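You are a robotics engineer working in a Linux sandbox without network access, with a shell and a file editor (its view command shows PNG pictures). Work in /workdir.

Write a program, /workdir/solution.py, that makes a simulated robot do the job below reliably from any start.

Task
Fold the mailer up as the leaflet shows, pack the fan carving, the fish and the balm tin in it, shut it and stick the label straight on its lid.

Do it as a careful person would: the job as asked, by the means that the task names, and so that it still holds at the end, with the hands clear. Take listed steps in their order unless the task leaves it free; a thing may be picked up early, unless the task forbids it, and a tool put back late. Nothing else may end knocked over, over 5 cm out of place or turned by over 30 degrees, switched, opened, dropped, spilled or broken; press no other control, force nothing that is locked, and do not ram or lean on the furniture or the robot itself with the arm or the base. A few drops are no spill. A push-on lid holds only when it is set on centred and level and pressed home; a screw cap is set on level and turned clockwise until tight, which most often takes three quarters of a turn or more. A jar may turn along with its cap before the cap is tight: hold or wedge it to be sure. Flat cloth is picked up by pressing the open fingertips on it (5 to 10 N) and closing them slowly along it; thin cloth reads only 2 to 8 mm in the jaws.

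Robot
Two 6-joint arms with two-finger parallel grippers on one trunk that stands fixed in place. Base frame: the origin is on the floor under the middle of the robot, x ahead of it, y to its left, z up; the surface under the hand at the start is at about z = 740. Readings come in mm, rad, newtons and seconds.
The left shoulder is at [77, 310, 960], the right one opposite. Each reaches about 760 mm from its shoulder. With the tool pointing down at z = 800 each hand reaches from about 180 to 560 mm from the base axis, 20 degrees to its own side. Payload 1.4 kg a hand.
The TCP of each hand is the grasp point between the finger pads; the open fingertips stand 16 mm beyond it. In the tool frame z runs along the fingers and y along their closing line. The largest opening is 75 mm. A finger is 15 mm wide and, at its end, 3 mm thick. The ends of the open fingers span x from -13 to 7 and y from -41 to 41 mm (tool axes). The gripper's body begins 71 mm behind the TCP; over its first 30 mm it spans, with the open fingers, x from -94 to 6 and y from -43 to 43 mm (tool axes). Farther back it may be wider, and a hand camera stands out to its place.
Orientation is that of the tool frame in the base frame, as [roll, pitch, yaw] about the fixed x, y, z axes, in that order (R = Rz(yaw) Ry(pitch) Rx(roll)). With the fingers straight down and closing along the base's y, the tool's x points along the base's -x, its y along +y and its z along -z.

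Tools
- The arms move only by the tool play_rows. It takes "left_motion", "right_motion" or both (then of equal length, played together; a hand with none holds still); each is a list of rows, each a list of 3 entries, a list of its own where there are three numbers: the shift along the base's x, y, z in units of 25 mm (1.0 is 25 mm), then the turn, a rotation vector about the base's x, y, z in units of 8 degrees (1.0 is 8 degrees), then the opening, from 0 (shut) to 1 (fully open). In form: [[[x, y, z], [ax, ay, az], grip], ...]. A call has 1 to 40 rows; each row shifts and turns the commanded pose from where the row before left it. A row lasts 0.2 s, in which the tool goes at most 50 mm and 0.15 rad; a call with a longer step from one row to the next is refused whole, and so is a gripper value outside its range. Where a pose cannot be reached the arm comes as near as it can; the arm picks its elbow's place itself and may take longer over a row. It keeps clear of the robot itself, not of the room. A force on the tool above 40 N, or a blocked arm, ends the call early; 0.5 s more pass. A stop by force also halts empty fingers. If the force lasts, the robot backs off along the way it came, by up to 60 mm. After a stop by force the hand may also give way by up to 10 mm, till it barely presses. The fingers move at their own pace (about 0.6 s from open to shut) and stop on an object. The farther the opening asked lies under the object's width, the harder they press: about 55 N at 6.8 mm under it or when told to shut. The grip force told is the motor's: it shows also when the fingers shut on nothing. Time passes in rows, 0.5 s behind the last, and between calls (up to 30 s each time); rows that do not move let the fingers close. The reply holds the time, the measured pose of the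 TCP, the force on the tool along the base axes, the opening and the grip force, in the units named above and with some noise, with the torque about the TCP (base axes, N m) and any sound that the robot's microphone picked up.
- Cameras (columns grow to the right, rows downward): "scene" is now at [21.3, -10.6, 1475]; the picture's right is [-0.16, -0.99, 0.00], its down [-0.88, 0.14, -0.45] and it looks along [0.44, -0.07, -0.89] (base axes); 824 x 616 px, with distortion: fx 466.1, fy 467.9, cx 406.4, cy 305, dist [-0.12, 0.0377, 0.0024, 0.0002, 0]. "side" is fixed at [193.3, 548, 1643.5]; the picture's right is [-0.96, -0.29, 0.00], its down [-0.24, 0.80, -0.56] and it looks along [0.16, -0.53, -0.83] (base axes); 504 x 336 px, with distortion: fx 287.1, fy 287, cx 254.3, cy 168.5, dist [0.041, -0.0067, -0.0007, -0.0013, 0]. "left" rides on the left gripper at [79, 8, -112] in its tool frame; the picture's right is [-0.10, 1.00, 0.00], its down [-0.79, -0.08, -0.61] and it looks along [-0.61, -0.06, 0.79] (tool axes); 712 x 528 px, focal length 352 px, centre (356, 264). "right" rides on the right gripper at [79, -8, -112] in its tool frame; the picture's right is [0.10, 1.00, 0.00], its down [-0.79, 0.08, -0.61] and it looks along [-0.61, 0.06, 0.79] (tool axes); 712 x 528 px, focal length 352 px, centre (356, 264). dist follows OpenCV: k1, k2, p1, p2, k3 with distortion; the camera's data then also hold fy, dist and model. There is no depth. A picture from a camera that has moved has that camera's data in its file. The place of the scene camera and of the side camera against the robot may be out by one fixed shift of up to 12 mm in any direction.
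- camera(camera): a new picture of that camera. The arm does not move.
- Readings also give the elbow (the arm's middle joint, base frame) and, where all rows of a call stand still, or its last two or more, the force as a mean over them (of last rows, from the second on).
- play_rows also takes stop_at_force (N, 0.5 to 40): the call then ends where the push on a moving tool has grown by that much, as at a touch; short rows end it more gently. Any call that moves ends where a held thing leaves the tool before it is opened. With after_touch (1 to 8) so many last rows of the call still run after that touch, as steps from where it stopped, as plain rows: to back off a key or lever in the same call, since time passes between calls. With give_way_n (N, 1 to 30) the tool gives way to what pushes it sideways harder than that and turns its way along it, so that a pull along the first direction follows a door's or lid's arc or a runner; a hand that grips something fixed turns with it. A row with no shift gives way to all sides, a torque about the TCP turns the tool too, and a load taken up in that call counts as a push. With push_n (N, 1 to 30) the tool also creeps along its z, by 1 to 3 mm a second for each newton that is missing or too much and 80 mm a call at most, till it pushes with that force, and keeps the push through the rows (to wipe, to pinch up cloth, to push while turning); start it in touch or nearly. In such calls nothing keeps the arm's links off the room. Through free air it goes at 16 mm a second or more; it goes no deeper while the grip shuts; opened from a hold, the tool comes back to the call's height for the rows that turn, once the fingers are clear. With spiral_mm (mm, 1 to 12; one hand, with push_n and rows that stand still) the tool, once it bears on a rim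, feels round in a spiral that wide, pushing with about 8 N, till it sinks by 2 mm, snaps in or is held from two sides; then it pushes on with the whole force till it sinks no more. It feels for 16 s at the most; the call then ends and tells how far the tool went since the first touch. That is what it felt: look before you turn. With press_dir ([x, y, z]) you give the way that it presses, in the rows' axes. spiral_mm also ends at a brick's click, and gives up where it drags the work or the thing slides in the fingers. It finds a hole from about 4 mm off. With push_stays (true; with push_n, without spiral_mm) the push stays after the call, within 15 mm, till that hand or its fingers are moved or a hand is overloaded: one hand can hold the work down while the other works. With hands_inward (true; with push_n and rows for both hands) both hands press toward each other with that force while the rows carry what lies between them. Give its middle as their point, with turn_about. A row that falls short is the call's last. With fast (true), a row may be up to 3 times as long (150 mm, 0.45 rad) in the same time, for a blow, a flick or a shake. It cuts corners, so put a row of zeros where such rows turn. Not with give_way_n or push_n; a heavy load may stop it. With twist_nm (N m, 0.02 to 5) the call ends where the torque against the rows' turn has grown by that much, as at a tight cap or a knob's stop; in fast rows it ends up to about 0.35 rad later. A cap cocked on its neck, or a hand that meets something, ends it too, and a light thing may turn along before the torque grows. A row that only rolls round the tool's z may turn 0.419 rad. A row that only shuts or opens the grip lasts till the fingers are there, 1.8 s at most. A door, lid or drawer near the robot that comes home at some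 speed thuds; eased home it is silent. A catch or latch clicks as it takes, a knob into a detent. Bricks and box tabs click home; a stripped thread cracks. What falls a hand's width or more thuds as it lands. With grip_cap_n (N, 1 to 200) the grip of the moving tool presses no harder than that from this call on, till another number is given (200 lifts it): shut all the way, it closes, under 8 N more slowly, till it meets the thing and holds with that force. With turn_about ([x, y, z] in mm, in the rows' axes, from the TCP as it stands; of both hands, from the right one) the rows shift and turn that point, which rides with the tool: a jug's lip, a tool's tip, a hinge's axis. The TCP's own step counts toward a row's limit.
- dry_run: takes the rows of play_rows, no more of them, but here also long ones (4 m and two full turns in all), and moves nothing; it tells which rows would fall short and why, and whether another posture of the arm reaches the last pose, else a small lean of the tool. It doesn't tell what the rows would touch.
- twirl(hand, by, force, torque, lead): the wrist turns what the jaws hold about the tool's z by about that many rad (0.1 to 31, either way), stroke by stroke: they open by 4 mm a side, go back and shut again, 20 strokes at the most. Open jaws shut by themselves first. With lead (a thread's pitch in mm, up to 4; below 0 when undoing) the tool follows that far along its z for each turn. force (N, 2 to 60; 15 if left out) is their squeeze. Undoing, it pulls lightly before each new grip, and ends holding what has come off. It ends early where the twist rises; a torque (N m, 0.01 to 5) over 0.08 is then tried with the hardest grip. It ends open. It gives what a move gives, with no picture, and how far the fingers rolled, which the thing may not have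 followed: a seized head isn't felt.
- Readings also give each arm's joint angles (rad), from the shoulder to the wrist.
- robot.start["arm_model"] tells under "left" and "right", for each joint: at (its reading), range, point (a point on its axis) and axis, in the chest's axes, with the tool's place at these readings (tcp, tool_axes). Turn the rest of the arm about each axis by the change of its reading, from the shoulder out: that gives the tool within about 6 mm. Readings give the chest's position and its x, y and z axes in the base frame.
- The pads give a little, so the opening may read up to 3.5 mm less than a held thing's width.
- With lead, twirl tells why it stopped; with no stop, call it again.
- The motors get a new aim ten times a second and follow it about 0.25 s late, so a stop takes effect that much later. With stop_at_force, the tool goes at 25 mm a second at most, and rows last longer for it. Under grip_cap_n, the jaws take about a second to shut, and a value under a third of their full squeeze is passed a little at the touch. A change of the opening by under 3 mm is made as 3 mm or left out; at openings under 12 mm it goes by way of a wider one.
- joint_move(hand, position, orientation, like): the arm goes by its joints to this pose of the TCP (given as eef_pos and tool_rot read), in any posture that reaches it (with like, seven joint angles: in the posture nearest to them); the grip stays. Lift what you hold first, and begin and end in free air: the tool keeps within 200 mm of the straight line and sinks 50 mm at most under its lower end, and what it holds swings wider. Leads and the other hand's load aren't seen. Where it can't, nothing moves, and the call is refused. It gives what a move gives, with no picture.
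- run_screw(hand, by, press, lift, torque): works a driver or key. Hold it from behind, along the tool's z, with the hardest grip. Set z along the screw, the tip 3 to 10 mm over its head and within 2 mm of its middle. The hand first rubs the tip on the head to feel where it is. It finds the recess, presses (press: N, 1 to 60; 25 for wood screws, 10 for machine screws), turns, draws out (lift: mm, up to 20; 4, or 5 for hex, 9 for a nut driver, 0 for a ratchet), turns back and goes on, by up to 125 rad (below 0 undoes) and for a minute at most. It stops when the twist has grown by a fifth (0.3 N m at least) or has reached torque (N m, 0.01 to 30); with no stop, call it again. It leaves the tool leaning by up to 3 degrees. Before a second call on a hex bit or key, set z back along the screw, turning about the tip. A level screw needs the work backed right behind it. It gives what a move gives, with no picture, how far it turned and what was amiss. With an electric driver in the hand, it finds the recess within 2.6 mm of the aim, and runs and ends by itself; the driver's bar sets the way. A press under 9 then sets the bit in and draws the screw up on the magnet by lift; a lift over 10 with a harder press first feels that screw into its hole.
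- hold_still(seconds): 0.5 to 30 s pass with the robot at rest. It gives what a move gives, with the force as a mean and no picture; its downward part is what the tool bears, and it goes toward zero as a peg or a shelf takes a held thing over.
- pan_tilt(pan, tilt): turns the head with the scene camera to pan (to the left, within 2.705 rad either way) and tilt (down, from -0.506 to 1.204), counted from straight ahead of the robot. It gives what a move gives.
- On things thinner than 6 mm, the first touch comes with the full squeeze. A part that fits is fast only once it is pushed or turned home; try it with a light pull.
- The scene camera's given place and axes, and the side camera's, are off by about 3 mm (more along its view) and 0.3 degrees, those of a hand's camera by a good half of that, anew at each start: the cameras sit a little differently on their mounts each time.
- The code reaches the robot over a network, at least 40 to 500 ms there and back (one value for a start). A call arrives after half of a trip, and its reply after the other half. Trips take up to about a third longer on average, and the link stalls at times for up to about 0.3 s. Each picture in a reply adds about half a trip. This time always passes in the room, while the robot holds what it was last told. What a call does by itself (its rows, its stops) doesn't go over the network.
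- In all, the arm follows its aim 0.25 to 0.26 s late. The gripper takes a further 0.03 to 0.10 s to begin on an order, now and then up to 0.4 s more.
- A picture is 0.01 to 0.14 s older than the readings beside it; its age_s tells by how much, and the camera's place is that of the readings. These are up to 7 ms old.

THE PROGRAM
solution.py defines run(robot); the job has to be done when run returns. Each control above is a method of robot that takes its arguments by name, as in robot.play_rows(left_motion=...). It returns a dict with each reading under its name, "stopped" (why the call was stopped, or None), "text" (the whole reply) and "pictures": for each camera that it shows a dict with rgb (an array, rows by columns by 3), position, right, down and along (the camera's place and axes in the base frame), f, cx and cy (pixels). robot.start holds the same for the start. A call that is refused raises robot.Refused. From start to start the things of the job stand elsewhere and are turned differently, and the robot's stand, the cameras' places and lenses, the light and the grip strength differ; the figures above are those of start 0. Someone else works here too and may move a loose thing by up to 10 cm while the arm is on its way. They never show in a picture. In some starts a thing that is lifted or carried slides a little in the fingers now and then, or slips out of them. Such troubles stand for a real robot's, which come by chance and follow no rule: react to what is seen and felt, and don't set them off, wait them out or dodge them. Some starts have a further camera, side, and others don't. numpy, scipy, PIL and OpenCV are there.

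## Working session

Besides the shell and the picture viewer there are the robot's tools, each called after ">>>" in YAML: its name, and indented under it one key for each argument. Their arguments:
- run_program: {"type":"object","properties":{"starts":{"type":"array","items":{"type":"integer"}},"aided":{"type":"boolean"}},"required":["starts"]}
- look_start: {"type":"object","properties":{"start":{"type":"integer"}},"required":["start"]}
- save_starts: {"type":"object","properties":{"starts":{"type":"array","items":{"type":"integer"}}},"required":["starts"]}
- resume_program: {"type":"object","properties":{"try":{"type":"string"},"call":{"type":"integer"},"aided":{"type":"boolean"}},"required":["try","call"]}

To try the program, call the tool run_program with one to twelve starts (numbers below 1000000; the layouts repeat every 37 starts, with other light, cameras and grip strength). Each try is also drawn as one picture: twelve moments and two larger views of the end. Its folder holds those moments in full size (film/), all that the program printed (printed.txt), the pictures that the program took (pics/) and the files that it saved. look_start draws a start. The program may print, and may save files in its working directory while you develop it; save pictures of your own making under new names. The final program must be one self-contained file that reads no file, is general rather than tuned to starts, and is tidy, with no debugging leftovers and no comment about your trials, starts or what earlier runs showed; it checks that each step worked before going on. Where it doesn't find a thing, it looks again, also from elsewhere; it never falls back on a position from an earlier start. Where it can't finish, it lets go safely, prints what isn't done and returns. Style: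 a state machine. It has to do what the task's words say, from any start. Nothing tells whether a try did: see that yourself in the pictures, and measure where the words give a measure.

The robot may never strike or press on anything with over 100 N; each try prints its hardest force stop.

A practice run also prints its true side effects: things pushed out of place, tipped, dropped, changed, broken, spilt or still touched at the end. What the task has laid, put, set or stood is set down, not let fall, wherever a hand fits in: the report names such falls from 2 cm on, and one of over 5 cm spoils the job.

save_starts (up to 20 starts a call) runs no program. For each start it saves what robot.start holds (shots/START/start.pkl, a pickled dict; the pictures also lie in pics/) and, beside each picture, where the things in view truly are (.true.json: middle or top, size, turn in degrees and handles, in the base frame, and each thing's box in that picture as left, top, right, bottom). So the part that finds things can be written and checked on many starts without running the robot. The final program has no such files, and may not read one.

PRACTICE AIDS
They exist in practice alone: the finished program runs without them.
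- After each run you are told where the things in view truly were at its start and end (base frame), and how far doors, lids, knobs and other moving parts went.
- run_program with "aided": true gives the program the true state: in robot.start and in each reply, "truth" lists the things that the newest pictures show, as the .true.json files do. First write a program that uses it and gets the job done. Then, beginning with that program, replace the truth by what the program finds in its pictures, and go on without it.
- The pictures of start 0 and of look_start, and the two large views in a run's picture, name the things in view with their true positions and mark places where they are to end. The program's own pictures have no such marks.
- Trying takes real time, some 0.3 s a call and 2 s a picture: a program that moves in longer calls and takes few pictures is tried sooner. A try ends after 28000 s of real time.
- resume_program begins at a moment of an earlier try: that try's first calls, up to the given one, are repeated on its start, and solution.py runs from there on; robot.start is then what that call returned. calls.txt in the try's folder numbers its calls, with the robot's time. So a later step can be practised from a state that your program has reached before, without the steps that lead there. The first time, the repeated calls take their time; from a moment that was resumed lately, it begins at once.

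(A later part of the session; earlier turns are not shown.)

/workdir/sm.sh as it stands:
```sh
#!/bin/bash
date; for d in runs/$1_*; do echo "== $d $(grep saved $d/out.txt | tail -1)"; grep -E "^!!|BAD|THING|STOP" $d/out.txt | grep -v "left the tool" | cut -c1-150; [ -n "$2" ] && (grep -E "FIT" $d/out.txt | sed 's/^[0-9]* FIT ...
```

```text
truly, at the end (base frame, mm): mailer middle [340.0, -96.0, 741.0], turned -84.0 degrees; fan carving middle [335.0, -138.0, 751.0], turned 3.0 degrees; mailer inside top [344.0, -96.0, 743.0], turned -84.0 degrees; fish middle [337.0, -83.0, 751.0], turned 2.0 degrees; balm tin middle [333.0, -40.0, 751.0], turned -84.0 degrees; label middle [463.0, -490.0, 815.0], turned -98.0 degrees; mailer left front ear middle [296.0, -6.0, 777.0], turned to 89.6 degrees (shut 90.0, open 0.0); mailer left wall top middle [330.0, -2.0, 815.0], turned to 77.2 degrees (shut 90.0, open 0.0); mailer left outer wall middle [330.0, 1.0, 778.0], turned to 89.8 degrees (shut 90.0, open 0.0); mailer left inner wall middle [330.0, -6.0, 780.0], turned to 102.1 degrees (shut 90.0, open 0.0); mailer left back ear middle [363.0, 2.0, 776.0], turned to 89.6 degrees (shut 90.0, open 0.0); mailer left lid wing middle [385.0, 23.0, 875.0], turned to 7.0 degrees (shut 90.0, open 0.0); mailer front wall middle [279.0, -103.0, 778.0], turned to 89.9 degrees (shut 90.0, open 0.0); mailer back wall middle [401.0, -90.0, 778.0], turned to 90.4 degrees (shut 90.0, open 0.0); mailer lid middle [401.0, -90.0, 874.0], turned to -0.3 degrees (shut 90.0, open 0.0); mailer tuck flap middle [370.0, -93.0, 944.0], turned to 71.6 degrees (shut 90.0, open 0.0)
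truly, parts that move: mailer right outer wall turns from 90 (shut) to 0 (open) degrees: 0 at the start, -0.1 to 90.4 on the way, 89.7 at the end; mailer right back ear turns from 90 (shut) to 0 (open) degrees: 0 at the start, 0 to 172 on the way, 89.6 at the end; mailer right wall top turns from 90 (shut) to 0 (open) degrees: 0 at the start, -0.6 to 80.2 on the way, 79.4 at the end; mailer back wall turns from 90 (shut) to 0 (open) degrees: -0 at the start, -0 to 92.2 on the way, 90.4 at the end; mailer right inner wall turns from 90 (shut) to 0 (open) degrees: 0 at the start, 0 to 139.3 on the way, 100 at the end; mailer right front ear turns from 90 (shut) to 0 (open) degrees: -0 at the start, -0 to 172 on the way, 89.6 at the end; mailer front wall turns from 90 (shut) to 0 (open) degrees: 0 at the start, 0 to 90.3 on the way, 89.9 at the end; mailer right lid wing turns from 90 (shut) to 0 (open) degrees: 0 at the start, 0 to 172 on the way, 103.1 at the end
Setback in crease_lid: the folded wing is not between the fingers
Setback in crease_lid: the folded wing is not between the fingers
Setback in crease_lid: the side of the box is not between the fingers

start 22: the program ran to its end; ended at 134 s after 132 calls; force stops 1, the hardest at 40 N; side effects: none; picture: runs/082_start22/film.png
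truly, at the start (base frame, mm): mailer middle [362.0, 27.0, 741.0], turned -96.0 degrees; fan carving middle [614.0, 365.0, 757.0], turned -91.0 degrees; mailer inside top [366.0, 27.0, 743.0], turned -96.0 degrees; fish middle [534.0, 368.0, 757.0], turned -91.0 degrees; balm tin middle [454.0, 369.0, 757.0], turned -91.0 degrees; label middle [513.0, -291.0, 815.0], turned -97.0 degrees; mailer right front ear middle [254.0, -85.0, 741.0], turned to -0.0 degrees (shut 90.0, open 0.0); mailer front wall middle [265.0, 37.0, 741.0], turned to 0.0 degrees (shut 90.0, open 0.0); mailer right outer wall middle [349.0, -107.0, 741.0], turned to 0.0 degrees (shut 90.0, open 0.0); mailer right wall top middle [345.0, -147.0, 741.0], turned to 0.0 degrees (shut 90.0, open 0.0); mailer right inner wall middle [341.0, -186.0, 741.0], turned to 0.0 degrees (shut 90.0, open 0.0); mailer right back ear middle [446.0, -104.0, 741.0], turned to 0.0 degrees (shut 90.0, open 0.0); mailer back wall middle [460.0, 17.0, 741.0], turned to -0.0 degrees (shut 90.0, open 0.0); yellow duster middle [358.0, 516.0, 758.0], its own corners [[267.0, 554.0, 741.0], [249.0, 509.0, 741.0], [448.0, 515.0, 741.0], [398.0, 585.0, 743.0]], 31% lying open; mailer left front ear middle [278.0, 159.0, 741.0], turned to -0.0 degrees (shut 90.0, open 0.0); mailer left outer wall middle [376.0, 162.0, 741.0], turned to 0.0 degrees (shut 90.0, open 0.0)
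truly, at the end (base frame, mm): mailer middle [348.0, 34.0, 741.0], turned -93.0 degrees; fan carving middle [614.0, 365.0, 757.0], turned -91.0 degrees; mailer inside top [352.0, 34.0, 743.0], turned -93.0 degrees; fish middle [534.0, 368.0, 757.0], turned -91.0 degrees; balm tin middle [454.0, 369.0, 757.0], turned -91.0 degrees; label middle [513.0, -291.0, 815.0], turned -97.0 degrees; yellow duster middle [358.0, 516.0, 758.0], its own corners [[267.0, 554.0, 741.0], [249.0, 509.0, 741.0], [448.0, 515.0, 741.0], [398.0, 585.0, 743.0]], 31% lying open; mailer left inner wall middle [358.0, 248.0, 742.0], turned to -0.0 degrees (shut 90.0, open 0.0); order board middle [534.0, 367.0, 744.0], turned -91.0 degrees; mailer left wall top middle [356.0, 209.0, 742.0], turned to 1.0 degrees (shut 90.0, open 0.0); mailer right inner wall middle [339.0, -180.0, 742.0], turned to 0.0 degrees (shut 90.0, open 0.0); label feeder middle [551.0, -296.0, 777.0], turned -97.0 degrees; blue duster middle [583.0, 524.0, 755.0], its own corners [[560.0, 517.0, 746.0], [515.0, 492.0, 741.0], [694.0, 496.0, 741.0], [690.0, 620.0, 741.0]], 35% lying open; mailer left outer wall middle [354.0, 169.0, 741.0], turned to 0.0 degrees (shut 90.0, open 0.0); mailer left front ear middle [257.0, 161.0, 742.0], turned to 0.1 degrees (shut 90.0, open 0.0); mailer right wall top middle [340.0, -141.0, 742.0], turned to 0.3 degrees (shut 90.0, open 0.0)
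truly, parts that move: mailer right front ear turns from 90 (shut) to 0 (open) degrees: -0 at the start, -0 to -0 on the way, 0 at the end; mailer front wall turns from 90 (shut) to 0 (open) degrees: 0 at the start, 0 to 0.1 on the way, 0.1 at the end; mailer right outer wall turns from 90 (shut) to 0 (open) degrees: 0 at the start, 0 to 0 on the way, -0 at the end; mailer right wall top turns from 90 (shut) to 0 (open) degrees: 0 at the start, 0 to 0.3 on the way, 0.3 at the end; mailer right inner wall turns from 90 (shut) to 0 (open) degrees: 0 at the start, 0 to 0 on the way, 0 at the end; mailer right back ear turns from 90 (shut) to 0 (open) degrees: 0 at the start, 0 to 0 on the way, 0 at the end; mailer back wall turns from 90 (shut) to 0 (open) degrees: -0 at the start, -0 to -0 on the way, 0 at the end; mailer left front ear turns from 90 (shut) to 0 (open) degrees: -0 at the start, -0 to 0.1 on the way, 0.1 at the end
Setback in square_blank: stopped in row 1 (left hand): the force on the tool passed its limit at 40 N (the readings are from after the stop); the commanded pose is now the measured one
Setback in recover: the mailer is not in sight
Setback in recover: the mailer is not in sight

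start 23: the program ran to its end; ended at 683 s after 745 calls; force stops 1, the hardest at 54 N; side effects: parcel front is still touched; parcel right back ear is still touched; picture: runs/082_start23/film.png
truly, at the start (base frame, mm): mailer middle [305.0, -23.0, 741.0], turned -93.0 degrees; fan carving middle [521.0, 282.0, 757.0], turned -100.0 degrees; mailer inside top [309.0, -23.0, 743.0], turned -93.0 degrees; fish middle [442.0, 296.0, 757.0], turned -100.0 degrees; balm tin middle [363.0, 309.0, 757.0], turned -100.0 degrees; label middle [410.0, -311.0, 815.0], turned -89.0 degrees; mailer left inner wall middle [317.0, 191.0, 741.0], turned to 0.0 degrees (shut 90.0, open 0.0); mailer front wall middle [207.0, -18.0, 741.0], turned to 0.0 degrees (shut 90.0, open 0.0); mailer left wall top middle [314.0, 152.0, 741.0], turned to 0.0 degrees (shut 90.0, open 0.0); mailer left outer wall middle [312.0, 112.0, 741.0], turned to 0.0 degrees (shut 90.0, open 0.0); mailer right front ear middle [202.0, -140.0, 741.0], turned to -0.0 degrees (shut 90.0, open 0.0); mailer right outer wall middle [298.0, -158.0, 741.0], turned to 0.0 degrees (shut 90.0, open 0.0); order board middle [442.0, 295.0, 744.0], turned -100.0 degrees; mailer back wall middle [403.0, -28.0, 741.0], turned to -0.0 degrees (shut 90.0, open 0.0); mailer left front ear middle [215.0, 105.0, 741.0], turned to -0.0 degrees (shut 90.0, open 0.0); mailer left back ear middle [408.0, 94.0, 741.0], turned to 0.0 degrees (shut 90.0, open 0.0)
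truly, at the end (base frame, mm): mailer middle [362.0, -3.0, 741.0], turned -92.0 degrees; fan carving middle [521.0, 282.0, 757.0], turned -100.0 degrees; mailer inside top [366.0, -3.0, 743.0], turned -92.0 degrees; fish middle [442.0, 296.0, 757.0], turned -100.0 degrees; balm tin middle [363.0, 309.0, 757.0], turned -100.0 degrees; label middle [410.0, -311.0, 815.0], turned -89.0 degrees; mailer right back ear middle [426.0, -100.0, 786.0], turned to 89.5 degrees (shut 90.0, open 0.0); mailer left front ear middle [328.0, 95.0, 780.0], turned to 86.9 degrees (shut 90.0, open 0.0); mailer front wall middle [296.0, 0.0, 777.0], turned to 82.5 degrees (shut 90.0, open 0.0); mailer right outer wall middle [357.0, -137.0, 742.0], turned to 0.0 degrees (shut 90.0, open 0.0); mailer right lid wing middle [514.0, -123.0, 835.0], turned to 0.1 degrees (shut 90.0, open 0.0); mailer right front ear middle [320.0, -96.0, 780.0], turned to 89.6 degrees (shut 90.0, open 0.0); mailer back wall middle [450.0, -6.0, 767.0], turned to 44.5 degrees (shut 90.0, open 0.0); mailer left outer wall middle [368.0, 132.0, 742.0], turned to 0.0 degrees (shut 90.0, open 0.0); mailer right wall top middle [355.0, -177.0, 742.0], turned to -0.4 degrees (shut 90.0, open 0.0); mailer lid middle [519.0, -9.0, 835.0], turned to -0.1 degrees (shut 90.0, open 0.0)
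truly, parts that move: mailer left inner wall turns from 90 (shut) to 0 (open) degrees: 0 at the start, -0.6 to 56.9 on the way, 24.5 at the end; mailer front wall turns from 90 (shut) to 0 (open) degrees: 0 at the start, 0 to 82.5 on the way, 82.5 at the end; mailer left wall top turns from 90 (shut) to 0 (open) degrees: 0 at the start, -0.6 to 15.5 on the way, 1.7 at the end; mailer left outer wall turns from 90 (shut) to 0 (open) degrees: 0 at the start, 0 to 12.3 on the way, 0 at the end; mailer right front ear turns from 90 (shut) to 0 (open) degrees: -0 at the start, -0 to 172 on the way, 89.6 at the end; mailer right outer wall turns from 90 (shut) to 0 (open) degrees: 0 at the start, 0 to 11.5 on the way, 0 at the end; mailer back wall turns from 90 (shut) to 0 (open) degrees: -0 at the start, -0 to 44.5 on the way, 44.5 at the end; mailer left front ear turns from 90 (shut) to 0 (open) degrees: -0 at the start, -0 to 170.3 on the way, 86.9 at the end
Setback in crease_flaps: the right inner hinge does not stay folded
Setback in crease_flaps: stopped in row 9 (left hand): the force on the tool passed its limit at 54 N (the readings are from after the stop); the commanded pose is now the measured one
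Setback in raise_front: the front wall is not between the fingers

start 26: the program ran to its end; ended at 636 s after 610 calls; force stops 0; side effects: none; picture: runs/082_start26/film.png
truly, at the start (base frame, mm): mailer middle [409.0, -119.0, 741.0], turned -100.0 degrees; fan carving middle [625.0, 217.0, 757.0], turned -90.0 degrees; mailer inside top [413.0, -120.0, 743.0], turned -100.0 degrees; fish middle [545.0, 218.0, 757.0], turned -90.0 degrees; balm tin middle [465.0, 216.0, 757.0], turned -90.0 degrees; label middle [510.0, -450.0, 815.0], turned -90.0 degrees; yellow duster middle [358.0, 366.0, 758.0], its own corners [[268.0, 404.0, 741.0], [249.0, 359.0, 741.0], [448.0, 365.0, 741.0], [398.0, 435.0, 743.0]], 31% lying open; mailer front wall middle [313.0, -102.0, 741.0], turned to 0.0 degrees (shut 90.0, open 0.0); mailer right front ear middle [292.0, -222.0, 741.0], turned to -0.0 degrees (shut 90.0, open 0.0); mailer right outer wall middle [384.0, -252.0, 741.0], turned to 0.0 degrees (shut 90.0, open 0.0); mailer right wall top middle [377.0, -291.0, 741.0], turned to 0.0 degrees (shut 90.0, open 0.0); mailer left front ear middle [336.0, 19.0, 741.0], turned to -0.0 degrees (shut 90.0, open 0.0); mailer right inner wall middle [370.0, -330.0, 741.0], turned to 0.0 degrees (shut 90.0, open 0.0); mailer back wall middle [505.0, -137.0, 741.0], turned to -0.0 degrees (shut 90.0, open 0.0); mailer right back ear middle [482.0, -257.0, 741.0], turned to 0.0 degrees (shut 90.0, open 0.0); mailer left outer wall middle [433.0, 14.0, 741.0], turned to 0.0 degrees (shut 90.0, open 0.0)
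truly, at the end (base frame, mm): mailer middle [349.0, -100.0, 741.0], turned -90.0 degrees; fan carving middle [351.0, -142.0, 751.0], turned -5.0 degrees; mailer inside top [353.0, -100.0, 743.0], turned -90.0 degrees; fish middle [430.0, 171.0, 757.0], turned -78.0 degrees; balm tin middle [387.0, 196.0, 748.0], turned -79.0 degrees; label middle [510.0, -450.0, 815.0], turned -90.0 degrees; order board middle [545.0, 216.0, 744.0], turned -90.0 degrees; mailer left lid wing middle [412.0, 15.0, 875.0], turned to 0.1 degrees (shut 90.0, open 0.0); yellow duster middle [358.0, 366.0, 758.0], its own corners [[268.0, 404.0, 741.0], [249.0, 359.0, 741.0], [448.0, 365.0, 741.0], [398.0, 435.0, 743.0]], 31% lying open; mailer left back ear middle [383.0, -5.0, 777.0], turned to 89.6 degrees (shut 90.0, open 0.0); mailer left outer wall middle [349.0, -1.0, 778.0], turned to 89.8 degrees (shut 90.0, open 0.0); mailer left wall top middle [349.0, -5.0, 815.0], turned to 75.0 degrees (shut 90.0, open 0.0); mailer left inner wall middle [349.0, -8.0, 780.0], turned to 104.3 degrees (shut 90.0, open 0.0); mailer left front ear middle [315.0, -5.0, 777.0], turned to 89.6 degrees (shut 90.0, open 0.0); blue duster middle [584.0, 374.0, 755.0], its own corners [[560.0, 367.0, 746.0], [515.0, 342.0, 741.0], [694.0, 345.0, 741.0], [690.0, 470.0, 741.0]], 35% lying open; mailer right lid wing middle [412.0, -214.0, 875.0], turned to 0.1 degrees (shut 90.0, open 0.0)
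truly, parts that move: mailer front wall turns from 90 (shut) to 0 (open) degrees: 0 at the start, 0 to 90.5 on the way, 89.7 at the end; mailer right front ear turns from 90 (shut) to 0 (open) degrees: -0 at the start, -0 to 172 on the way, 89.6 at the end; mailer right outer wall turns from 90 (shut) to 0 (open) degrees: 0 at the start, -0.1 to 90.4 on the way, 89.7 at the end; mailer right wall top turns from 90 (shut) to 0 (open) degrees: 0 at the start, -0.2 to 84.3 on the way, 84 at the end; mailer left front ear turns from 90 (shut) to 0 (open) degrees: -0 at the start, -0 to 171.3 on the way, 89.6 at the end; mailer right inner wall turns from 90 (shut) to 0 (open) degrees: 0 at the start, 0 to 139.2 on the way, 95.4 at the end; mailer back wall turns from 90 (shut) to 0 (open) degrees: -0 at the start, -0 to 92.2 on the way, 89.7 at the end; mailer right back ear turns from 90 (shut) to 0 (open) degrees: 0 at the start, 0 to 172 on the way, 89.6 at the end
Setback in pack: stopped in row 3 (left hand): the held thing left the tool; the commanded pose is now the measured one
Setback in pack: the fish is not between the fingers
Setback in pack: the fish is not between the fingers

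start 31: the program ran to its end; ended at 678 s after 661 calls; force stops 0; side effects: none; picture: runs/082_start31/film.png
truly, at the start (base frame, mm): mailer middle [352.0, -120.0, 741.0], turned -100.0 degrees; fan carving middle [600.0, 215.0, 757.0], turned -90.0 degrees; mailer inside top [356.0, -121.0, 743.0], turned -100.0 degrees; fish middle [520.0, 216.0, 757.0], turned -90.0 degrees; balm tin middle [440.0, 215.0, 757.0], turned -90.0 degrees; label middle [510.0, -446.0, 815.0], turned -95.0 degrees; mailer front wall middle [256.0, -103.0, 741.0], turned to 0.0 degrees (shut 90.0, open 0.0); yellow duster middle [358.0, 366.0, 758.0], its own corners [[268.0, 404.0, 741.0], [249.0, 359.0, 741.0], [448.0, 365.0, 741.0], [398.0, 435.0, 743.0]], 31% lying open; mailer right front ear middle [235.0, -224.0, 741.0], turned to -0.0 degrees (shut 90.0, open 0.0); mailer right outer wall middle [328.0, -253.0, 741.0], turned to 0.0 degrees (shut 90.0, open 0.0); mailer back wall middle [449.0, -138.0, 741.0], turned to -0.0 degrees (shut 90.0, open 0.0); mailer right wall top middle [321.0, -292.0, 741.0], turned to 0.0 degrees (shut 90.0, open 0.0); mailer left front ear middle [279.0, 17.0, 741.0], turned to -0.0 degrees (shut 90.0, open 0.0); mailer right back ear middle [426.0, -258.0, 741.0], turned to 0.0 degrees (shut 90.0, open 0.0); mailer left outer wall middle [376.0, 13.0, 741.0], turned to 0.0 degrees (shut 90.0, open 0.0); mailer right inner wall middle [314.0, -331.0, 741.0], turned to 0.0 degrees (shut 90.0, open 0.0)
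truly, at the end (base frame, mm): mailer middle [354.0, -100.0, 741.0], turned -90.0 degrees; fan carving middle [350.0, -140.0, 751.0], turned -7.0 degrees; mailer inside top [358.0, -100.0, 743.0], turned -90.0 degrees; fish middle [597.0, 195.0, 757.0], turned -86.0 degrees; balm tin middle [440.0, 215.0, 757.0], turned -90.0 degrees; label middle [510.0, -446.0, 815.0], turned -95.0 degrees; order board middle [520.0, 215.0, 744.0], turned -90.0 degrees; blue duster middle [584.0, 374.0, 755.0], its own corners [[560.0, 367.0, 746.0], [515.0, 342.0, 741.0], [694.0, 345.0, 741.0], [690.0, 470.0, 741.0]], 35% lying open; mailer left lid wing middle [417.0, 14.0, 875.0], turned to 0.1 degrees (shut 90.0, open 0.0); mailer right lid wing middle [417.0, -215.0, 875.0], turned to 0.0 degrees (shut 90.0, open 0.0); mailer right wall top middle [354.0, -195.0, 815.0], turned to 80.1 degrees (shut 90.0, open 0.0); mailer left back ear middle [388.0, -5.0, 777.0], turned to 89.6 degrees (shut 90.0, open 0.0); yellow duster middle [358.0, 366.0, 758.0], its own corners [[268.0, 404.0, 741.0], [249.0, 359.0, 741.0], [448.0, 365.0, 741.0], [398.0, 435.0, 743.0]], 31% lying open; label feeder middle [548.0, -450.0, 777.0], turned -95.0 degrees; mailer right front ear middle [320.0, -195.0, 777.0], turned to 89.6 degrees (shut 90.0, open 0.0); mailer right outer wall middle [354.0, -199.0, 778.0], turned to 89.7 degrees (shut 90.0, open 0.0)
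truly, parts that move: mailer front wall turns from 90 (shut) to 0 (open) degrees: 0 at the start, 0 to 91.1 on the way, 90.1 at the end; mailer right front ear turns from 90 (shut) to 0 (open) degrees: -0 at the start, -0 to 172 on the way, 89.6 at the end; mailer right outer wall turns from 90 (shut) to 0 (open) degrees: 0 at the start, 0 to 90.4 on the way, 89.7 at the end; mailer back wall turns from 90 (shut) to 0 (open) degrees: -0 at the start, -0 to 92.2 on the way, 89.4 at the end; mailer right wall top turns from 90 (shut) to 0 (open) degrees: 0 at the start, -0.4 to 80.1 on the way, 80.1 at the end; mailer left front ear turns from 90 (shut) to 0 (open) degrees: -0 at the start, -0 to 172 on the way, 89.6 at the end; mailer right back ear turns from 90 (shut) to 0 (open) degrees: 0 at the start, 0 to 172 on the way, 89.6 at the end; mailer left outer wall turns from 90 (shut) to 0 (open) degrees: 0 at the start, 0 to 90.4 on the way, 89.8 at the end
Setback in pack: the fish is not between the fingers
Setback in pack: stopped in row 3 (left hand): the held thing left the tool; the commanded pose is now the measured one
Setback in pack: the fish is not between the fingers

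start 0: the program ran to its end; ended at 897 s after 735 calls; force stops 2, the hardest at 54 N; side effects: parcel left side is still touched; parcel left inner is still touched; parcel right side is still touched; picture: runs/082_start0/film.png
truly, at the start (base frame, mm): mailer middle [294.0, -123.0, 741.0], turned -89.0 degrees; fan carving middle [550.0, 215.0, 757.0], turned -90.0 degrees; mailer inside top [298.0, -123.0, 743.0], turned -89.0 degrees; fish middle [470.0, 216.0, 757.0], turned -90.0 degrees; balm tin middle [390.0, 215.0, 757.0], turned -90.0 degrees; label middle [463.0, -449.0, 815.0], turned -93.0 degrees; yellow duster middle [308.0, 366.0, 758.0], its own corners [[218.0, 404.0, 741.0], [199.0, 359.0, 741.0], [398.0, 365.0, 741.0], [348.0, 435.0, 743.0]], 31% lying open; mailer right back ear middle [392.0, -245.0, 741.0], turned to 0.0 degrees (shut 90.0, open 0.0); mailer right outer wall middle [295.0, -258.0, 741.0], turned to 0.0 degrees (shut 90.0, open 0.0); mailer back wall middle [392.0, -122.0, 741.0], turned to -0.0 degrees (shut 90.0, open 0.0); mailer right wall top middle [296.0, -298.0, 741.0], turned to 0.0 degrees (shut 90.0, open 0.0); mailer right inner wall middle [296.0, -337.0, 741.0], turned to 0.0 degrees (shut 90.0, open 0.0); mailer right front ear middle [198.0, -246.0, 741.0], turned to -0.0 degrees (shut 90.0, open 0.0); mailer right lid wing middle [490.0, -236.0, 741.0], turned to 0.0 degrees (shut 90.0, open 0.0); mailer front wall middle [196.0, -124.0, 741.0], turned to 0.0 degrees (shut 90.0, open 0.0); mailer lid middle [488.0, -121.0, 741.0], turned to -0.0 degrees (shut 90.0, open 0.0)
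truly, at the end (base frame, mm): mailer middle [370.0, -13.0, 742.0], turned -84.0 degrees; fan carving middle [550.0, 215.0, 757.0], turned -90.0 degrees; mailer inside top [374.0, -13.0, 743.0], turned -84.0 degrees; fish middle [470.0, 216.0, 757.0], turned -90.0 degrees; balm tin middle [390.0, 215.0, 757.0], turned -90.0 degrees; label middle [463.0, -449.0, 815.0], turned -93.0 degrees; mailer left front ear middle [326.0, 77.0, 777.0], turned to 90.0 degrees (shut 90.0, open 0.0); mailer left wall top middle [360.0, 80.0, 815.0], turned to 76.4 degrees (shut 90.0, open 0.0); mailer left inner wall middle [361.0, 78.0, 780.0], turned to 103.8 degrees (shut 90.0, open 0.0); mailer left outer wall middle [360.0, 84.0, 778.0], turned to 90.3 degrees (shut 90.0, open 0.0); mailer right wall top middle [379.0, -107.0, 815.0], turned to 87.0 degrees (shut 90.0, open 0.0); mailer right outer wall middle [380.0, -111.0, 778.0], turned to 90.3 degrees (shut 90.0, open 0.0); mailer right front ear middle [345.0, -111.0, 777.0], turned to 90.9 degrees (shut 90.0, open 0.0); mailer right inner wall middle [379.0, -104.0, 779.0], turned to 92.4 degrees (shut 90.0, open 0.0); mailer left back ear middle [394.0, 84.0, 777.0], turned to 90.0 degrees (shut 90.0, open 0.0); mailer right back ear middle [414.0, -104.0, 777.0], turned to 90.9 degrees (shut 90.0, open 0.0)
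truly, parts that move: mailer right back ear turns from 90 (shut) to 0 (open) degrees: 0 at the start, 0 to 171.1 on the way, 90.9 at the end; mailer right outer wall turns from 90 (shut) to 0 (open) degrees: 0 at the start, 0 to 90.4 on the way, 90.3 at the end; mailer back wall turns from 90 (shut) to 0 (open) degrees: -0 at the start, -0 to 92.2 on the way, 89.3 at the end; mailer right wall top turns from 90 (shut) to 0 (open) degrees: 0 at the start, -0.8 to 94 on the way, 87 at the end; mailer right inner wall turns from 90 (shut) to 0 (open) degrees: 0 at the start, -0.7 to 140.5 on the way, 92.4 at the end; mailer right front ear turns from 90 (shut) to 0 (open) degrees: -0 at the start, -0 to 172 on the way, 90.9 at the end; mailer right lid wing turns from 90 (shut) to 0 (open) degrees: 0 at the start, -1.2 to 0 on the way, -1.2 at the end; mailer front wall turns from 90 (shut) to 0 (open) degrees: 0 at the start, 0 to 89.9 on the way, 88.8 at the end
Setback in lock_right_side: the right outer hinge does not stay folded
Setback in lock_right_side: stopped in row 10 (right hand): the force on the tool passed its limit at 54 N (the readings are from after the stop); the commanded pose is now the measured one
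Setback in lock_right_side: stopped in row 13 (right hand): the force on the tool passed its limit at 41 N (the readings are from after the stop); the commanded pose is now the measured one

start 21: the program ran to its end; ended at 916 s after 812 calls; force stops 0; side effects: none; picture: runs/082_start21/film.png
truly, at the start (base frame, mm): mailer middle [262.0, -21.0, 741.0], turned -114.0 degrees; fan carving middle [500.0, 315.0, 757.0], turned -90.0 degrees; mailer inside top [266.0, -23.0, 743.0], turned -114.0 degrees; fish middle [420.0, 316.0, 757.0], turned -90.0 degrees; balm tin middle [340.0, 315.0, 757.0], turned -90.0 degrees; label middle [410.0, -343.0, 815.0], turned -93.0 degrees; mailer back wall middle [352.0, -61.0, 741.0], turned to -0.0 degrees (shut 90.0, open 0.0); mailer front wall middle [173.0, 19.0, 741.0], turned to 0.0 degrees (shut 90.0, open 0.0); mailer right outer wall middle [207.0, -144.0, 741.0], turned to 0.0 degrees (shut 90.0, open 0.0); mailer right back ear middle [300.0, -173.0, 741.0], turned to 0.0 degrees (shut 90.0, open 0.0); mailer left inner wall middle [349.0, 174.0, 741.0], turned to 0.0 degrees (shut 90.0, open 0.0); mailer right front ear middle [124.0, -94.0, 741.0], turned to -0.0 degrees (shut 90.0, open 0.0); mailer left outer wall middle [317.0, 102.0, 741.0], turned to 0.0 degrees (shut 90.0, open 0.0); mailer right wall top middle [191.0, -181.0, 741.0], turned to 0.0 degrees (shut 90.0, open 0.0); mailer left wall top middle [333.0, 138.0, 741.0], turned to 0.0 degrees (shut 90.0, open 0.0); mailer left back ear middle [400.0, 51.0, 741.0], turned to 0.0 degrees (shut 90.0, open 0.0)
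truly, at the end (base frame, mm): mailer middle [357.0, -47.0, 741.0], turned -91.0 degrees; fan carving middle [349.0, -91.0, 751.0], turned -3.0 degrees; mailer inside top [361.0, -47.0, 743.0], turned -91.0 degrees; fish middle [356.0, -34.0, 751.0], turned -5.0 degrees; balm tin middle [355.0, 10.0, 751.0], turned -96.0 degrees; label middle [410.0, -343.0, 815.0], turned -93.0 degrees; mailer left front ear middle [325.0, 48.0, 777.0], turned to 90.0 degrees (shut 90.0, open 0.0); mailer left outer wall middle [359.0, 51.0, 778.0], turned to 89.7 degrees (shut 90.0, open 0.0); mailer left wall top middle [359.0, 48.0, 815.0], turned to 85.3 degrees (shut 90.0, open 0.0); mailer left inner wall middle [359.0, 44.0, 779.0], turned to 94.1 degrees (shut 90.0, open 0.0); mailer left back ear middle [393.0, 47.0, 777.0], turned to 90.0 degrees (shut 90.0, open 0.0); mailer left lid wing middle [393.0, 33.0, 874.0], turned to 102.7 degrees (shut 90.0, open 0.0); mailer front wall middle [295.0, -46.0, 778.0], turned to 90.0 degrees (shut 90.0, open 0.0); mailer back wall middle [419.0, -48.0, 778.0], turned to 89.8 degrees (shut 90.0, open 0.0); mailer lid middle [418.0, -48.0, 874.0], turned to 0.5 degrees (shut 90.0, open 0.0); mailer tuck flap middle [387.0, -48.0, 945.0], turned to 69.7 degrees (shut 90.0, open 0.0)
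truly, parts that move: mailer back wall turns from 90 (shut) to 0 (open) degrees: -0 at the start, -0 to 92.2 on the way, 89.8 at the end; mailer front wall turns from 90 (shut) to 0 (open) degrees: 0 at the start, 0 to 90.6 on the way, 90 at the end; mailer right outer wall turns from 90 (shut) to 0 (open) degrees: 0 at the start, 0 to 90.4 on the way, 89.7 at the end; mailer right back ear turns from 90 (shut) to 0 (open) degrees: 0 at the start, 0 to 172 on the way, 89.6 at the end; mailer left inner wall turns from 90 (shut) to 0 (open) degrees: 0 at the start, 0 to 140.4 on the way, 94.1 at the end; mailer right front ear turns from 90 (shut) to 0 (open) degrees: -0 at the start, -0 to 172 on the way, 89.6 at the end; mailer left outer wall turns from 90 (shut) to 0 (open) degrees: 0 at the start, -0.1 to 90.4 on the way, 89.7 at the end; mailer right wall top turns from 90 (shut) to 0 (open) degrees: 0 at the start, -0.5 to 80.2 on the way, 79.4 at the end
Setback in crease_lid: the wings do not stay folded
Setback in crease_lid: the folded wing is not between the fingers
Setback in crease_lid: the side of the box is not between the fingers
```

```bash
cd /workdir && cp -r src old/src_082; sed -i 's/grep -v "left the tool"/grep -v "left the tool\\|^!! Setback"/' sm.sh; ./sm.sh 082 1 | cut -c1-420
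```

```text
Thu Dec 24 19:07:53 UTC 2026
== runs/082_start0 == saved 735 -> recover t897
577 FIT right outer=72/90 BADFIT; right inner=168/91 BADFIT;
578 FIT right outer=72/90 BADFIT; right inner=168/91 BADFIT;
  STOP 645 stopped in row 10 (right hand): the force on the tool passed its limit at 54 N (the readings are from after the stop); the commanded pose i
662 FIT right outer=84/90; right inner=36/86 BADFIT;
663 FIT right outer=48/90 BADFIT; right inner=126/86 BADFIT;
  STOP 735 stopped in row 13 (right hand): the force on the tool passed its limit at 41 N (the readings are from after the stop); the commanded pose i
!! too many
Ri=3/-1;Ri=39/38;Rf=88/91;Rb=90/93;Li=27/28;Lf=92/90;Lb=92/88;front=27/29;front=87/88;front=87/88;Louter=38/68?;Router=33/78?;Router=6/90?; Ri=156/90?;Router=8/90?;Router=9/90?;Router=6/90?;Router=72/90 BADFIT; Ri=168/91 BADFIT;Router=72/90 BADFIT; Ri=168/91 BADFIT;Router=48/90?; Ri=156/90?;Router=84/90; Ri=36/86 BADFIT;Router=48/90 BADFIT; Ri=126/86 BADFIT;Router=42/90?; Ri=120/92?;
== runs/082_start12 == saved 762 -> recover t884
388 FIT left outer=18/0?; left inner=24/31 BADFIT; right outer=18/-0 BADFIT; right inner=0/32 BADFIT; back=2/20?; front=86/47?;
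389 LOC 369 -41 -2 moved [2.5 2.7] err [-4.9  0.1 -0.4] [36] BADLOC
389 FIT left outer=0/0?; left inner=54/31 BADFIT; right outer=18/-0 BADFIT; right inner=0/32 BADFIT; back=2/20?; front=84/47?;
424 LOC 349 -55 1 moved [4.  4.5] err [-5.   1.5 -0.1] [29, 29] BADLOC
527 LOC 370 -46 1 moved [10.5  0. ] err [ 7.5 -2.  -0.4] [32] BADLOC
555 LOC 371 -45 2 moved [10.7  0.5] err [ 9.9 -1.8 -0.4] [26, 25] BADLOC
574 FIT left outer=0/0?; left inner=120/24 BADFIT;
625 FIT left outer=6/0?; left inner=30/24 BADFIT; right outer=0/3; right inner=102/27 BADFIT; back=62/36?; front=44/53?;
626 LOC 350 -50 6 moved [-9.2 -5. ] err [ 2.5 -0.1  2.1] [33] BADLOC
626 FIT left outer=6/0?; left inner=18/24; right outer=36/3 BADFIT; right inner=6/27 BADFIT; back=51/36?; front=51/53?;
653 LOC 361 -57 3 moved [-13.3 -13.4] err [-2.9 -4.  -0. ] [27, 27] BADLOC
658 LOC 354 -58 3 moved [-7.2  0. ] err [-10.8  -3.9  -0. ] [23, 23] BADLOC
!! too many
Ri=33/33;Rf=90/91;Rb=90/91;Li=30/31;Lf=88/90;Lb=88/88;front=27/29;Louter=18/0?; Li=24/31 BADFIT; Router=18/-0 BADFIT; Ri=0/32 BADFIT; back=2/20?; front=86/47?;Louter=0/0?; Li=54/31 BADFIT; Router=18/-0 BADFIT; Ri=0/32 BADFIT; back=2/20?; front=84/47?;Ri=27/27;front=87/90;front=90/90;Louter=4/-0?;Louter=20/0?;Louter=0/0?; Li=120/24 BADFIT;Louter=0/-0?;Louter=0/0?;Louter=0/0?;Louter=6/0?; Li=30/24 BADFIT; Router=0/3; R
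== runs/082_start17 == saved 612 -> recover t669
  STOP 594 stopped in row 3 (right hand): the force on the tool passed its limit at 48 N (the readings are from after the stop); the commanded pose is
611 FIT right outer=42/90 BADFIT; right inner=126/114 BADFIT;
612 LOC 368 24 -1 moved [0. 0.] err [-33.5 401.2  13.3] [8, 13] BADLOC
!! too many
Ri=32/30;Rf=92/94;Rb=90/92;Li=30/30;Lf=92/91;Lb=90/88;front=28/29;front=88/90;front=88/90;Louter=36/65?;Louter=36/90?; Li=114/98?;Louter=72/90?; Li=48/90?;Louter=78/90?; Li=12/90?;Louter=42/90?; Li=126/90?; Router=0/0; Ri=30/30; back=92/89?; front=60/90?;Louter=84/90?; Li=174/90?; Router=0/0; Ri=30/30; back=88/89?; front=90/90?;Router=30/62?;Router=42/90 BADFIT; Ri=126/114 BADFIT;
== runs/082_start19 == saved 786 -> recover t892
  STOP 668 stopped in row 1 (right hand): the force on the tool passed its limit at 45 N (the readings are from after the stop); the commanded pose is
  STOP 736 stopped in row 15 (right hand): the force on the tool passed its limit at 42 N (the readings are from after the stop); the commanded pose i
  STOP 786 stopped in row 3 (right hand): the force on the tool passed its limit at 40 N (the readings are from after the stop); the commanded pose is
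!! too many
Ri=30/29;Rf=90/92;Rb=87/88;Li=30/31;Lf=96/96;Lb=94/94;front=27/29;front=87/90;front=90/90;Louter=40/86?;Router=34/79?;Router=72/90?; Ri=24/92?;Router=30/90?; Ri=156/89?;Router=78/90?; Ri=156/90?;Router=60/90?; Ri=42/90?;Router=36/90?; Ri=156/89?;Router=78/90?; Ri=150/90?;Router=72/90?; Ri=6/90?;
== runs/082_start20 == saved 800 -> recover t1052
116 FIT right inner=44/37 BADFIT;
427 LOC 366 -153 1 moved [-2.7 -1. ] err [ 0.6 -4.2 -1. ] [47] BADLOC
   THING fan carving [ -6.9 -46. ] yaw 89.6 tilt 0 [743.0, 759.0] 
   THING fish [3.6 8.8] yaw 88.6 tilt 0 [743.0, 760.0] 
   THING balm tin [ 2.7 50.8] yaw -1.4 tilt 0 [743.0, 759.0] 
771 FIT lid=12/-1?; tuck=3/59?; left wing=88/8?; right wing=126/104 BADFIT;
772 FIT lid=12/-1?; tuck=3/59?; left wing=112/8?; right wing=3/104 BADFIT;
791 FIT lid=12/2?; tuck=2/59?; left wing=112/8?; right wing=78/103 BADFIT;
!! too many
Ri=44/37 BADFIT;Rf=90/92;Rb=88/89;Li=3/-1;Li=6/4;Li=30/32;Lf=92/91;Lb=94/92;front=27/29;front=88/89;front=88/89;Louter=39/66?;Louter=84/90?; Li=168/96?;Router=32/78?;tuck=56/59;lid=12/-1?; tuck=3/59?; Lwing=88/8?; Rwing=126/104 BADFIT;lid=12/-1?; tuck=3/59?; Lwing=112/8?; Rwing=3/104 BADFIT;lid=12/2?; tuck=2/59?; Lwing=112/8?; Rwing=78/103 BADFIT;lid=2/2?; tuck=62/59?; Lwing=10/8?; Rwing=99/103;
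== runs/082_start21 == saved 812 -> recover t916
   THING fan carving [ -4.8 -46.9] yaw 90.0 tilt 0 [743.0, 759.0] 
   THING fish [ 1.2 10. ] yaw 89.0 tilt 0 [743.0, 760.0] 
   THING balm tin [-1.1 52. ] yaw -3.0 tilt 0 [743.0, 759.0] 
766 FIT left wing=98/101; right wing=40/104 BADFIT;
803 FIT lid=57/-0?; tuck=68/69?; left wing=12/103?; right wing=60/103 BADFIT;
804 FIT lid=0/-0?; tuck=68/69?; left wing=116/103?; right wing=24/103 BADFIT;
!! too many
Ri=33/32;Rf=92/92;Rb=88/90;Li=33/32;Lf=93/93;Lb=90/89;front=27/29;front=88/90;front=90/90;Louter=34/66?;Router=36/63?;tuck=69/70;Lwing=98/101; Rwing=40/104 BADFIT;lid=0/-1?; tuck=68/70?; Lwing=98/101; Rwing=40/104?;lid=0/-1?; tuck=68/70?; Lwing=98/101; Rwing=40/104?;lid=57/-0?; tuck=68/69?; Lwing=12/103?; Rwing=60/103 BADFIT;lid=0/-0?; tuck=68/69?; Lwing=116/103?; Rwing=24/103 BADFIT;
== runs/082_start22 == saved 132 -> recover t126
  STOP 112 stopped in row 1 (left hand): the force on the tool passed its limit at 40 N (the readings are from after the stop); the commanded pose is 
129 FIT left outer=54/0 BADFIT; left inner=96/-0 BADFIT; right outer=0/-0?; right inner=0/0; back=81/0?; front=60/0?;
130 LOC 362 29 -5 moved [0. 0.] err [14.2 -6.1 -3.1] [16, 14] BADLOC
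131 FIT left outer=12/0 BADFIT; left inner=0/-0; right outer=0/-0?; right inner=0/0; back=81/0?; front=60/0?;
132 LOC 362 29 -5 moved [0. 0.] err [14.2 -6.1 -3.1] [17, 17] BADLOC
!! too many
Louter=54/0 BADFIT; Li=96/-0 BADFIT; Router=0/-0?; Ri=0/0; back=81/0?; front=60/0?;Louter=12/0 BADFIT; Li=0/-0; Router=0/-0?; Ri=0/0; back=81/0?; front=60/0?;
== runs/082_start23 == saved 745 -> recover t683
  STOP 289 stopped in row 9 (left hand): the force on the tool passed its limit at 54 N (the readings are from after the stop); the commanded pose is 
!! too many
Ri=3/-1;Ri=2/-0;Ri=3/-0;Ri=4/-0;Ri=3/1;Ri=0/1;Louter=0/0?; Li=0/-0; Router=0/0; Ri=0/1; back=0/0?; front=0/0?;Louter=0/0?; Li=0/-0; Router=0/0; Ri=0/1; back=0/0?; front=0/0?;Louter=0/0?; Li=0/-0; Router=0/0; Ri=0/1; back=0/0?; front=0/0?;Louter=0/0?; Li=0/-0; Router=0/0; Ri=0/1; back=0/0?; front=0/0?;Ri=2/1;Ri=2/2;Ri=30/30;Rf=90/90;Rb=88/88;Li=0/-0;Li=0/-0;Li=0/-1;Li=0/-0;Li=28/25;Lf=86/87;Lb=81/83;front=27/29;
== runs/082_start26 == saved 610 -> recover t636
!! too many
Ri=32/30;Rf=92/94;Rb=88/90;Li=30/29;Lf=98/96;Lb=90/87;front=27/29;front=88/89;front=90/89;Louter=39/84?;Router=39/84?;lid=0/-0?; tuck=0/-0; Lwing=0/0?; Rwing=0/0;lid=0/-0?; tuck=0/-0; Lwing=0/0?; Rwing=0/0;lid=0/-0?; tuck=0/-0; Lwing=0/0?; Rwing=0/0;lid=0/-0?; tuck=0/-0; Lwing=0/0?; Rwing=0/0;
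== runs/082_start3 == saved 711 -> recover t751
571 FIT left outer=54/52?; left inner=114/76 BADFIT;
591 FIT left outer=36/17?; left inner=114/76 BADFIT;
611 FIT left outer=18/-0?; left inner=114/75 BADFIT;
629 FIT left outer=30/-0?; left inner=102/75?; right outer=24/0 BADFIT; right inner=18/34 BADFIT; back=42/38?; front=44/53 BADFIT;
630 FIT left outer=30/-0?; left inner=102/75?; right outer=6/0; right inner=30/34; back=38/38?; front=39/53 BADFIT;
  STOP 679 stopped in row 2 (right hand): the force on the tool passed its limit at 50 N (the readings are from after the stop); the commanded pose is
696 FIT left outer=12/16?; left inner=120/75?; right outer=0/0; right inner=12/34 BADFIT; back=63/41?; front=27/53 BADFIT;
697 LOC 369 -143 -0 moved [-2.5  2.3] err [12.  -3.3  2. ] [27, 27] BADLOC
697 FIT left outer=12/16?; left inner=120/75?; right outer=0/0; right inner=30/34; back=62/41?; front=28/53 BADFIT;
698 LOC 367 -142 -0 moved [-2.   0.8] err [10.  -2.6  2. ] [28, 28] BADLOC
!! too many
Ri=4/-1;Ri=6/2;Ri=40/35;Rf=92/92;Rb=92/91;Li=2/-1;Li=0/-0;Li=2/-0;Li=30/29;Lf=90/90;Lb=6/0;Lb=90/88;front=27/28;front=87/91;front=88/91;Louter=38/68?;Louter=54/52?; Li=114/76 BADFIT;Louter=36/17?; Li=114/76 BADFIT;Louter=18/-0?; Li=114/75 BADFIT;Louter=30/-0?; Li=102/75?; Router=24/0 BADFIT; Ri=18/34 BADFIT; back=42/38?; front=44/53 BADFIT;Louter=30/-0?; Li=102/75?; Router=6/0; Ri=30/34; back=38/38?; front=39/53 BADF
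== runs/082_start31 == saved 661 -> recover t678
467 LOC 371 -34 2 moved [1.5 0.3] err [0.8 3.2 1.8] [46] BADLOC
!! too many
Ri=34/34;Rf=90/89;Rb=90/90;Li=30/31;Lf=92/91;Lb=92/89;front=27/29;front=88/90;front=88/90;Louter=36/80?;Router=32/63?;lid=0/-0?; tuck=0/-0; Lwing=0/0?; Rwing=0/0;lid=0/-0?; tuck=0/-0; Lwing=0/0?; Rwing=0/0;lid=0/-0?; tuck=0/-0; Lwing=0/0?; Rwing=0/0;lid=0/-0?; tuck=0/-0; Lwing=0/0?; Rwing=0/0;
== runs/082_start8 == saved 723 -> recover t909
   THING fan carving [ -7.8 -43.9] yaw 88.0 tilt 0 [743.0, 759.0] 
   THING fish [ 2.2 10. ] yaw 89.0 tilt 0 [743.0, 760.0] 
   THING balm tin [ 0.9 49. ] yaw -1.0 tilt 0 [743.0, 759.0] 
673 FIT lid=16/-1?; tuck=34/72?; left wing=134/0 BADFIT; right wing=122/0 BADFIT;
674 FIT lid=20/-1?; tuck=33/72?; left wing=132/0 BADFIT; right wing=82/0 BADFIT;
693 FIT lid=84/2?; tuck=21/71?; left wing=132/2 BADFIT; right wing=57/0?;
694 LOC 419 23 13 moved [54.1  3.8] err [77.4 -2.6 -0.3] [13, 22] BADLOC
694 FIT lid=58/2?; tuck=110/71?; left wing=75/2 BADFIT; right wing=0/0?;
!! too many
Ri=34/34;Rf=92/92;Rb=88/90;Li=30/30;Lf=90/91;Lb=90/88;front=27/29;front=88/90;front=90/91;Louter=36/67?;Router=34/78?;lid=16/-1?; tuck=34/72?; Lwing=134/0 BADFIT; Rwing=122/0 BADFIT;lid=20/-1?; tuck=33/72?; Lwing=132/0 BADFIT; Rwing=82/0 BADFIT;lid=84/2?; tuck=21/71?; Lwing=132/2 BADFIT; Rwing=57/0?;lid=58/2?; tuck=110/71?; Lwing=75/2 BADFIT; Rwing=0/0?;lid=0/-1?;
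```

```bash
cd /workdir && cat > l.sh <<'EOF'
#!/bin/bash
# l.sh run start from to [width]
awk -v a=$3 -v b=$4 '{ if ($1 ~ /^[0-9]+$/) n=$1; if (n>=a && n<=b) print }' runs/$1_start$2/out.txt | sed -E 's/\.0([],])/\1/g; s/\[ +/[/g; s/ +/ /g; s/ \]/]/g; s/ at / /; s/ miss / m/; s/ F \[/ F[/; s/, /,/g; s/ gap / g/' | cut -c1-${5:-175}
EOF
chmod +x l.sh; for s in 0 19 17 20; do echo == $s; grep -nE "SOUND|STOP" runs/082_start$s/out.txt | cut -c1-90| head -6; done; grep -n "roll_side" runs/082_start0/out.txt | cut -c1-20 | head -7 | tr '\n' ' '
```

```text
== 0
201:  STOP 411 stopped in row 4 (left hand): the held thing left the tool; the commanded p
209:  SOUND 427 {'heard': 'click, click'}
239:  STOP 474 stopped in row 4 (right hand): the held thing left the tool; the commanded 
350:  STOP 645 stopped in row 10 (right hand): the force on the tool passed its limit at 5
413:  STOP 735 stopped in row 13 (right hand): the force on the tool passed its limit at 4
== 19
259:  STOP 517 stopped in row 4 (left hand): the held thing left the tool; the commanded p
270:  SOUND 537 {'heard': 'click, click'}
300:  STOP 584 stopped in row 4 (right hand): the held thing left the tool; the commanded 
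347:  STOP 668 stopped in row 1 (right hand): the force on the tool passed its limit at 45
389:  STOP 736 stopped in row 15 (right hand): the force on the tool passed its limit at 4
422:  STOP 786 stopped in row 3 (right hand): the force on the tool passed its limit at 40
== 17
164:  STOP 365 stopped in row 7 (left hand): the held thing left the tool; the commanded p
198:  STOP 418 stopped in row 4 (left hand): the held thing left the tool; the commanded p
312:  STOP 594 stopped in row 3 (right hand): the force on the tool passed its limit at 48
== 20
255:  STOP 503 stopped in row 4 (right hand): the held thing left the tool; the commanded 
263:  SOUND 521 {'heard': 'click, click'}
196:405 roll_side* l 197:407 roll_side l  199:409 roll_side l  235:468 roll_side* r 236:470 roll_side r  238:472 roll_side r  317:592 roll_side* r 
```

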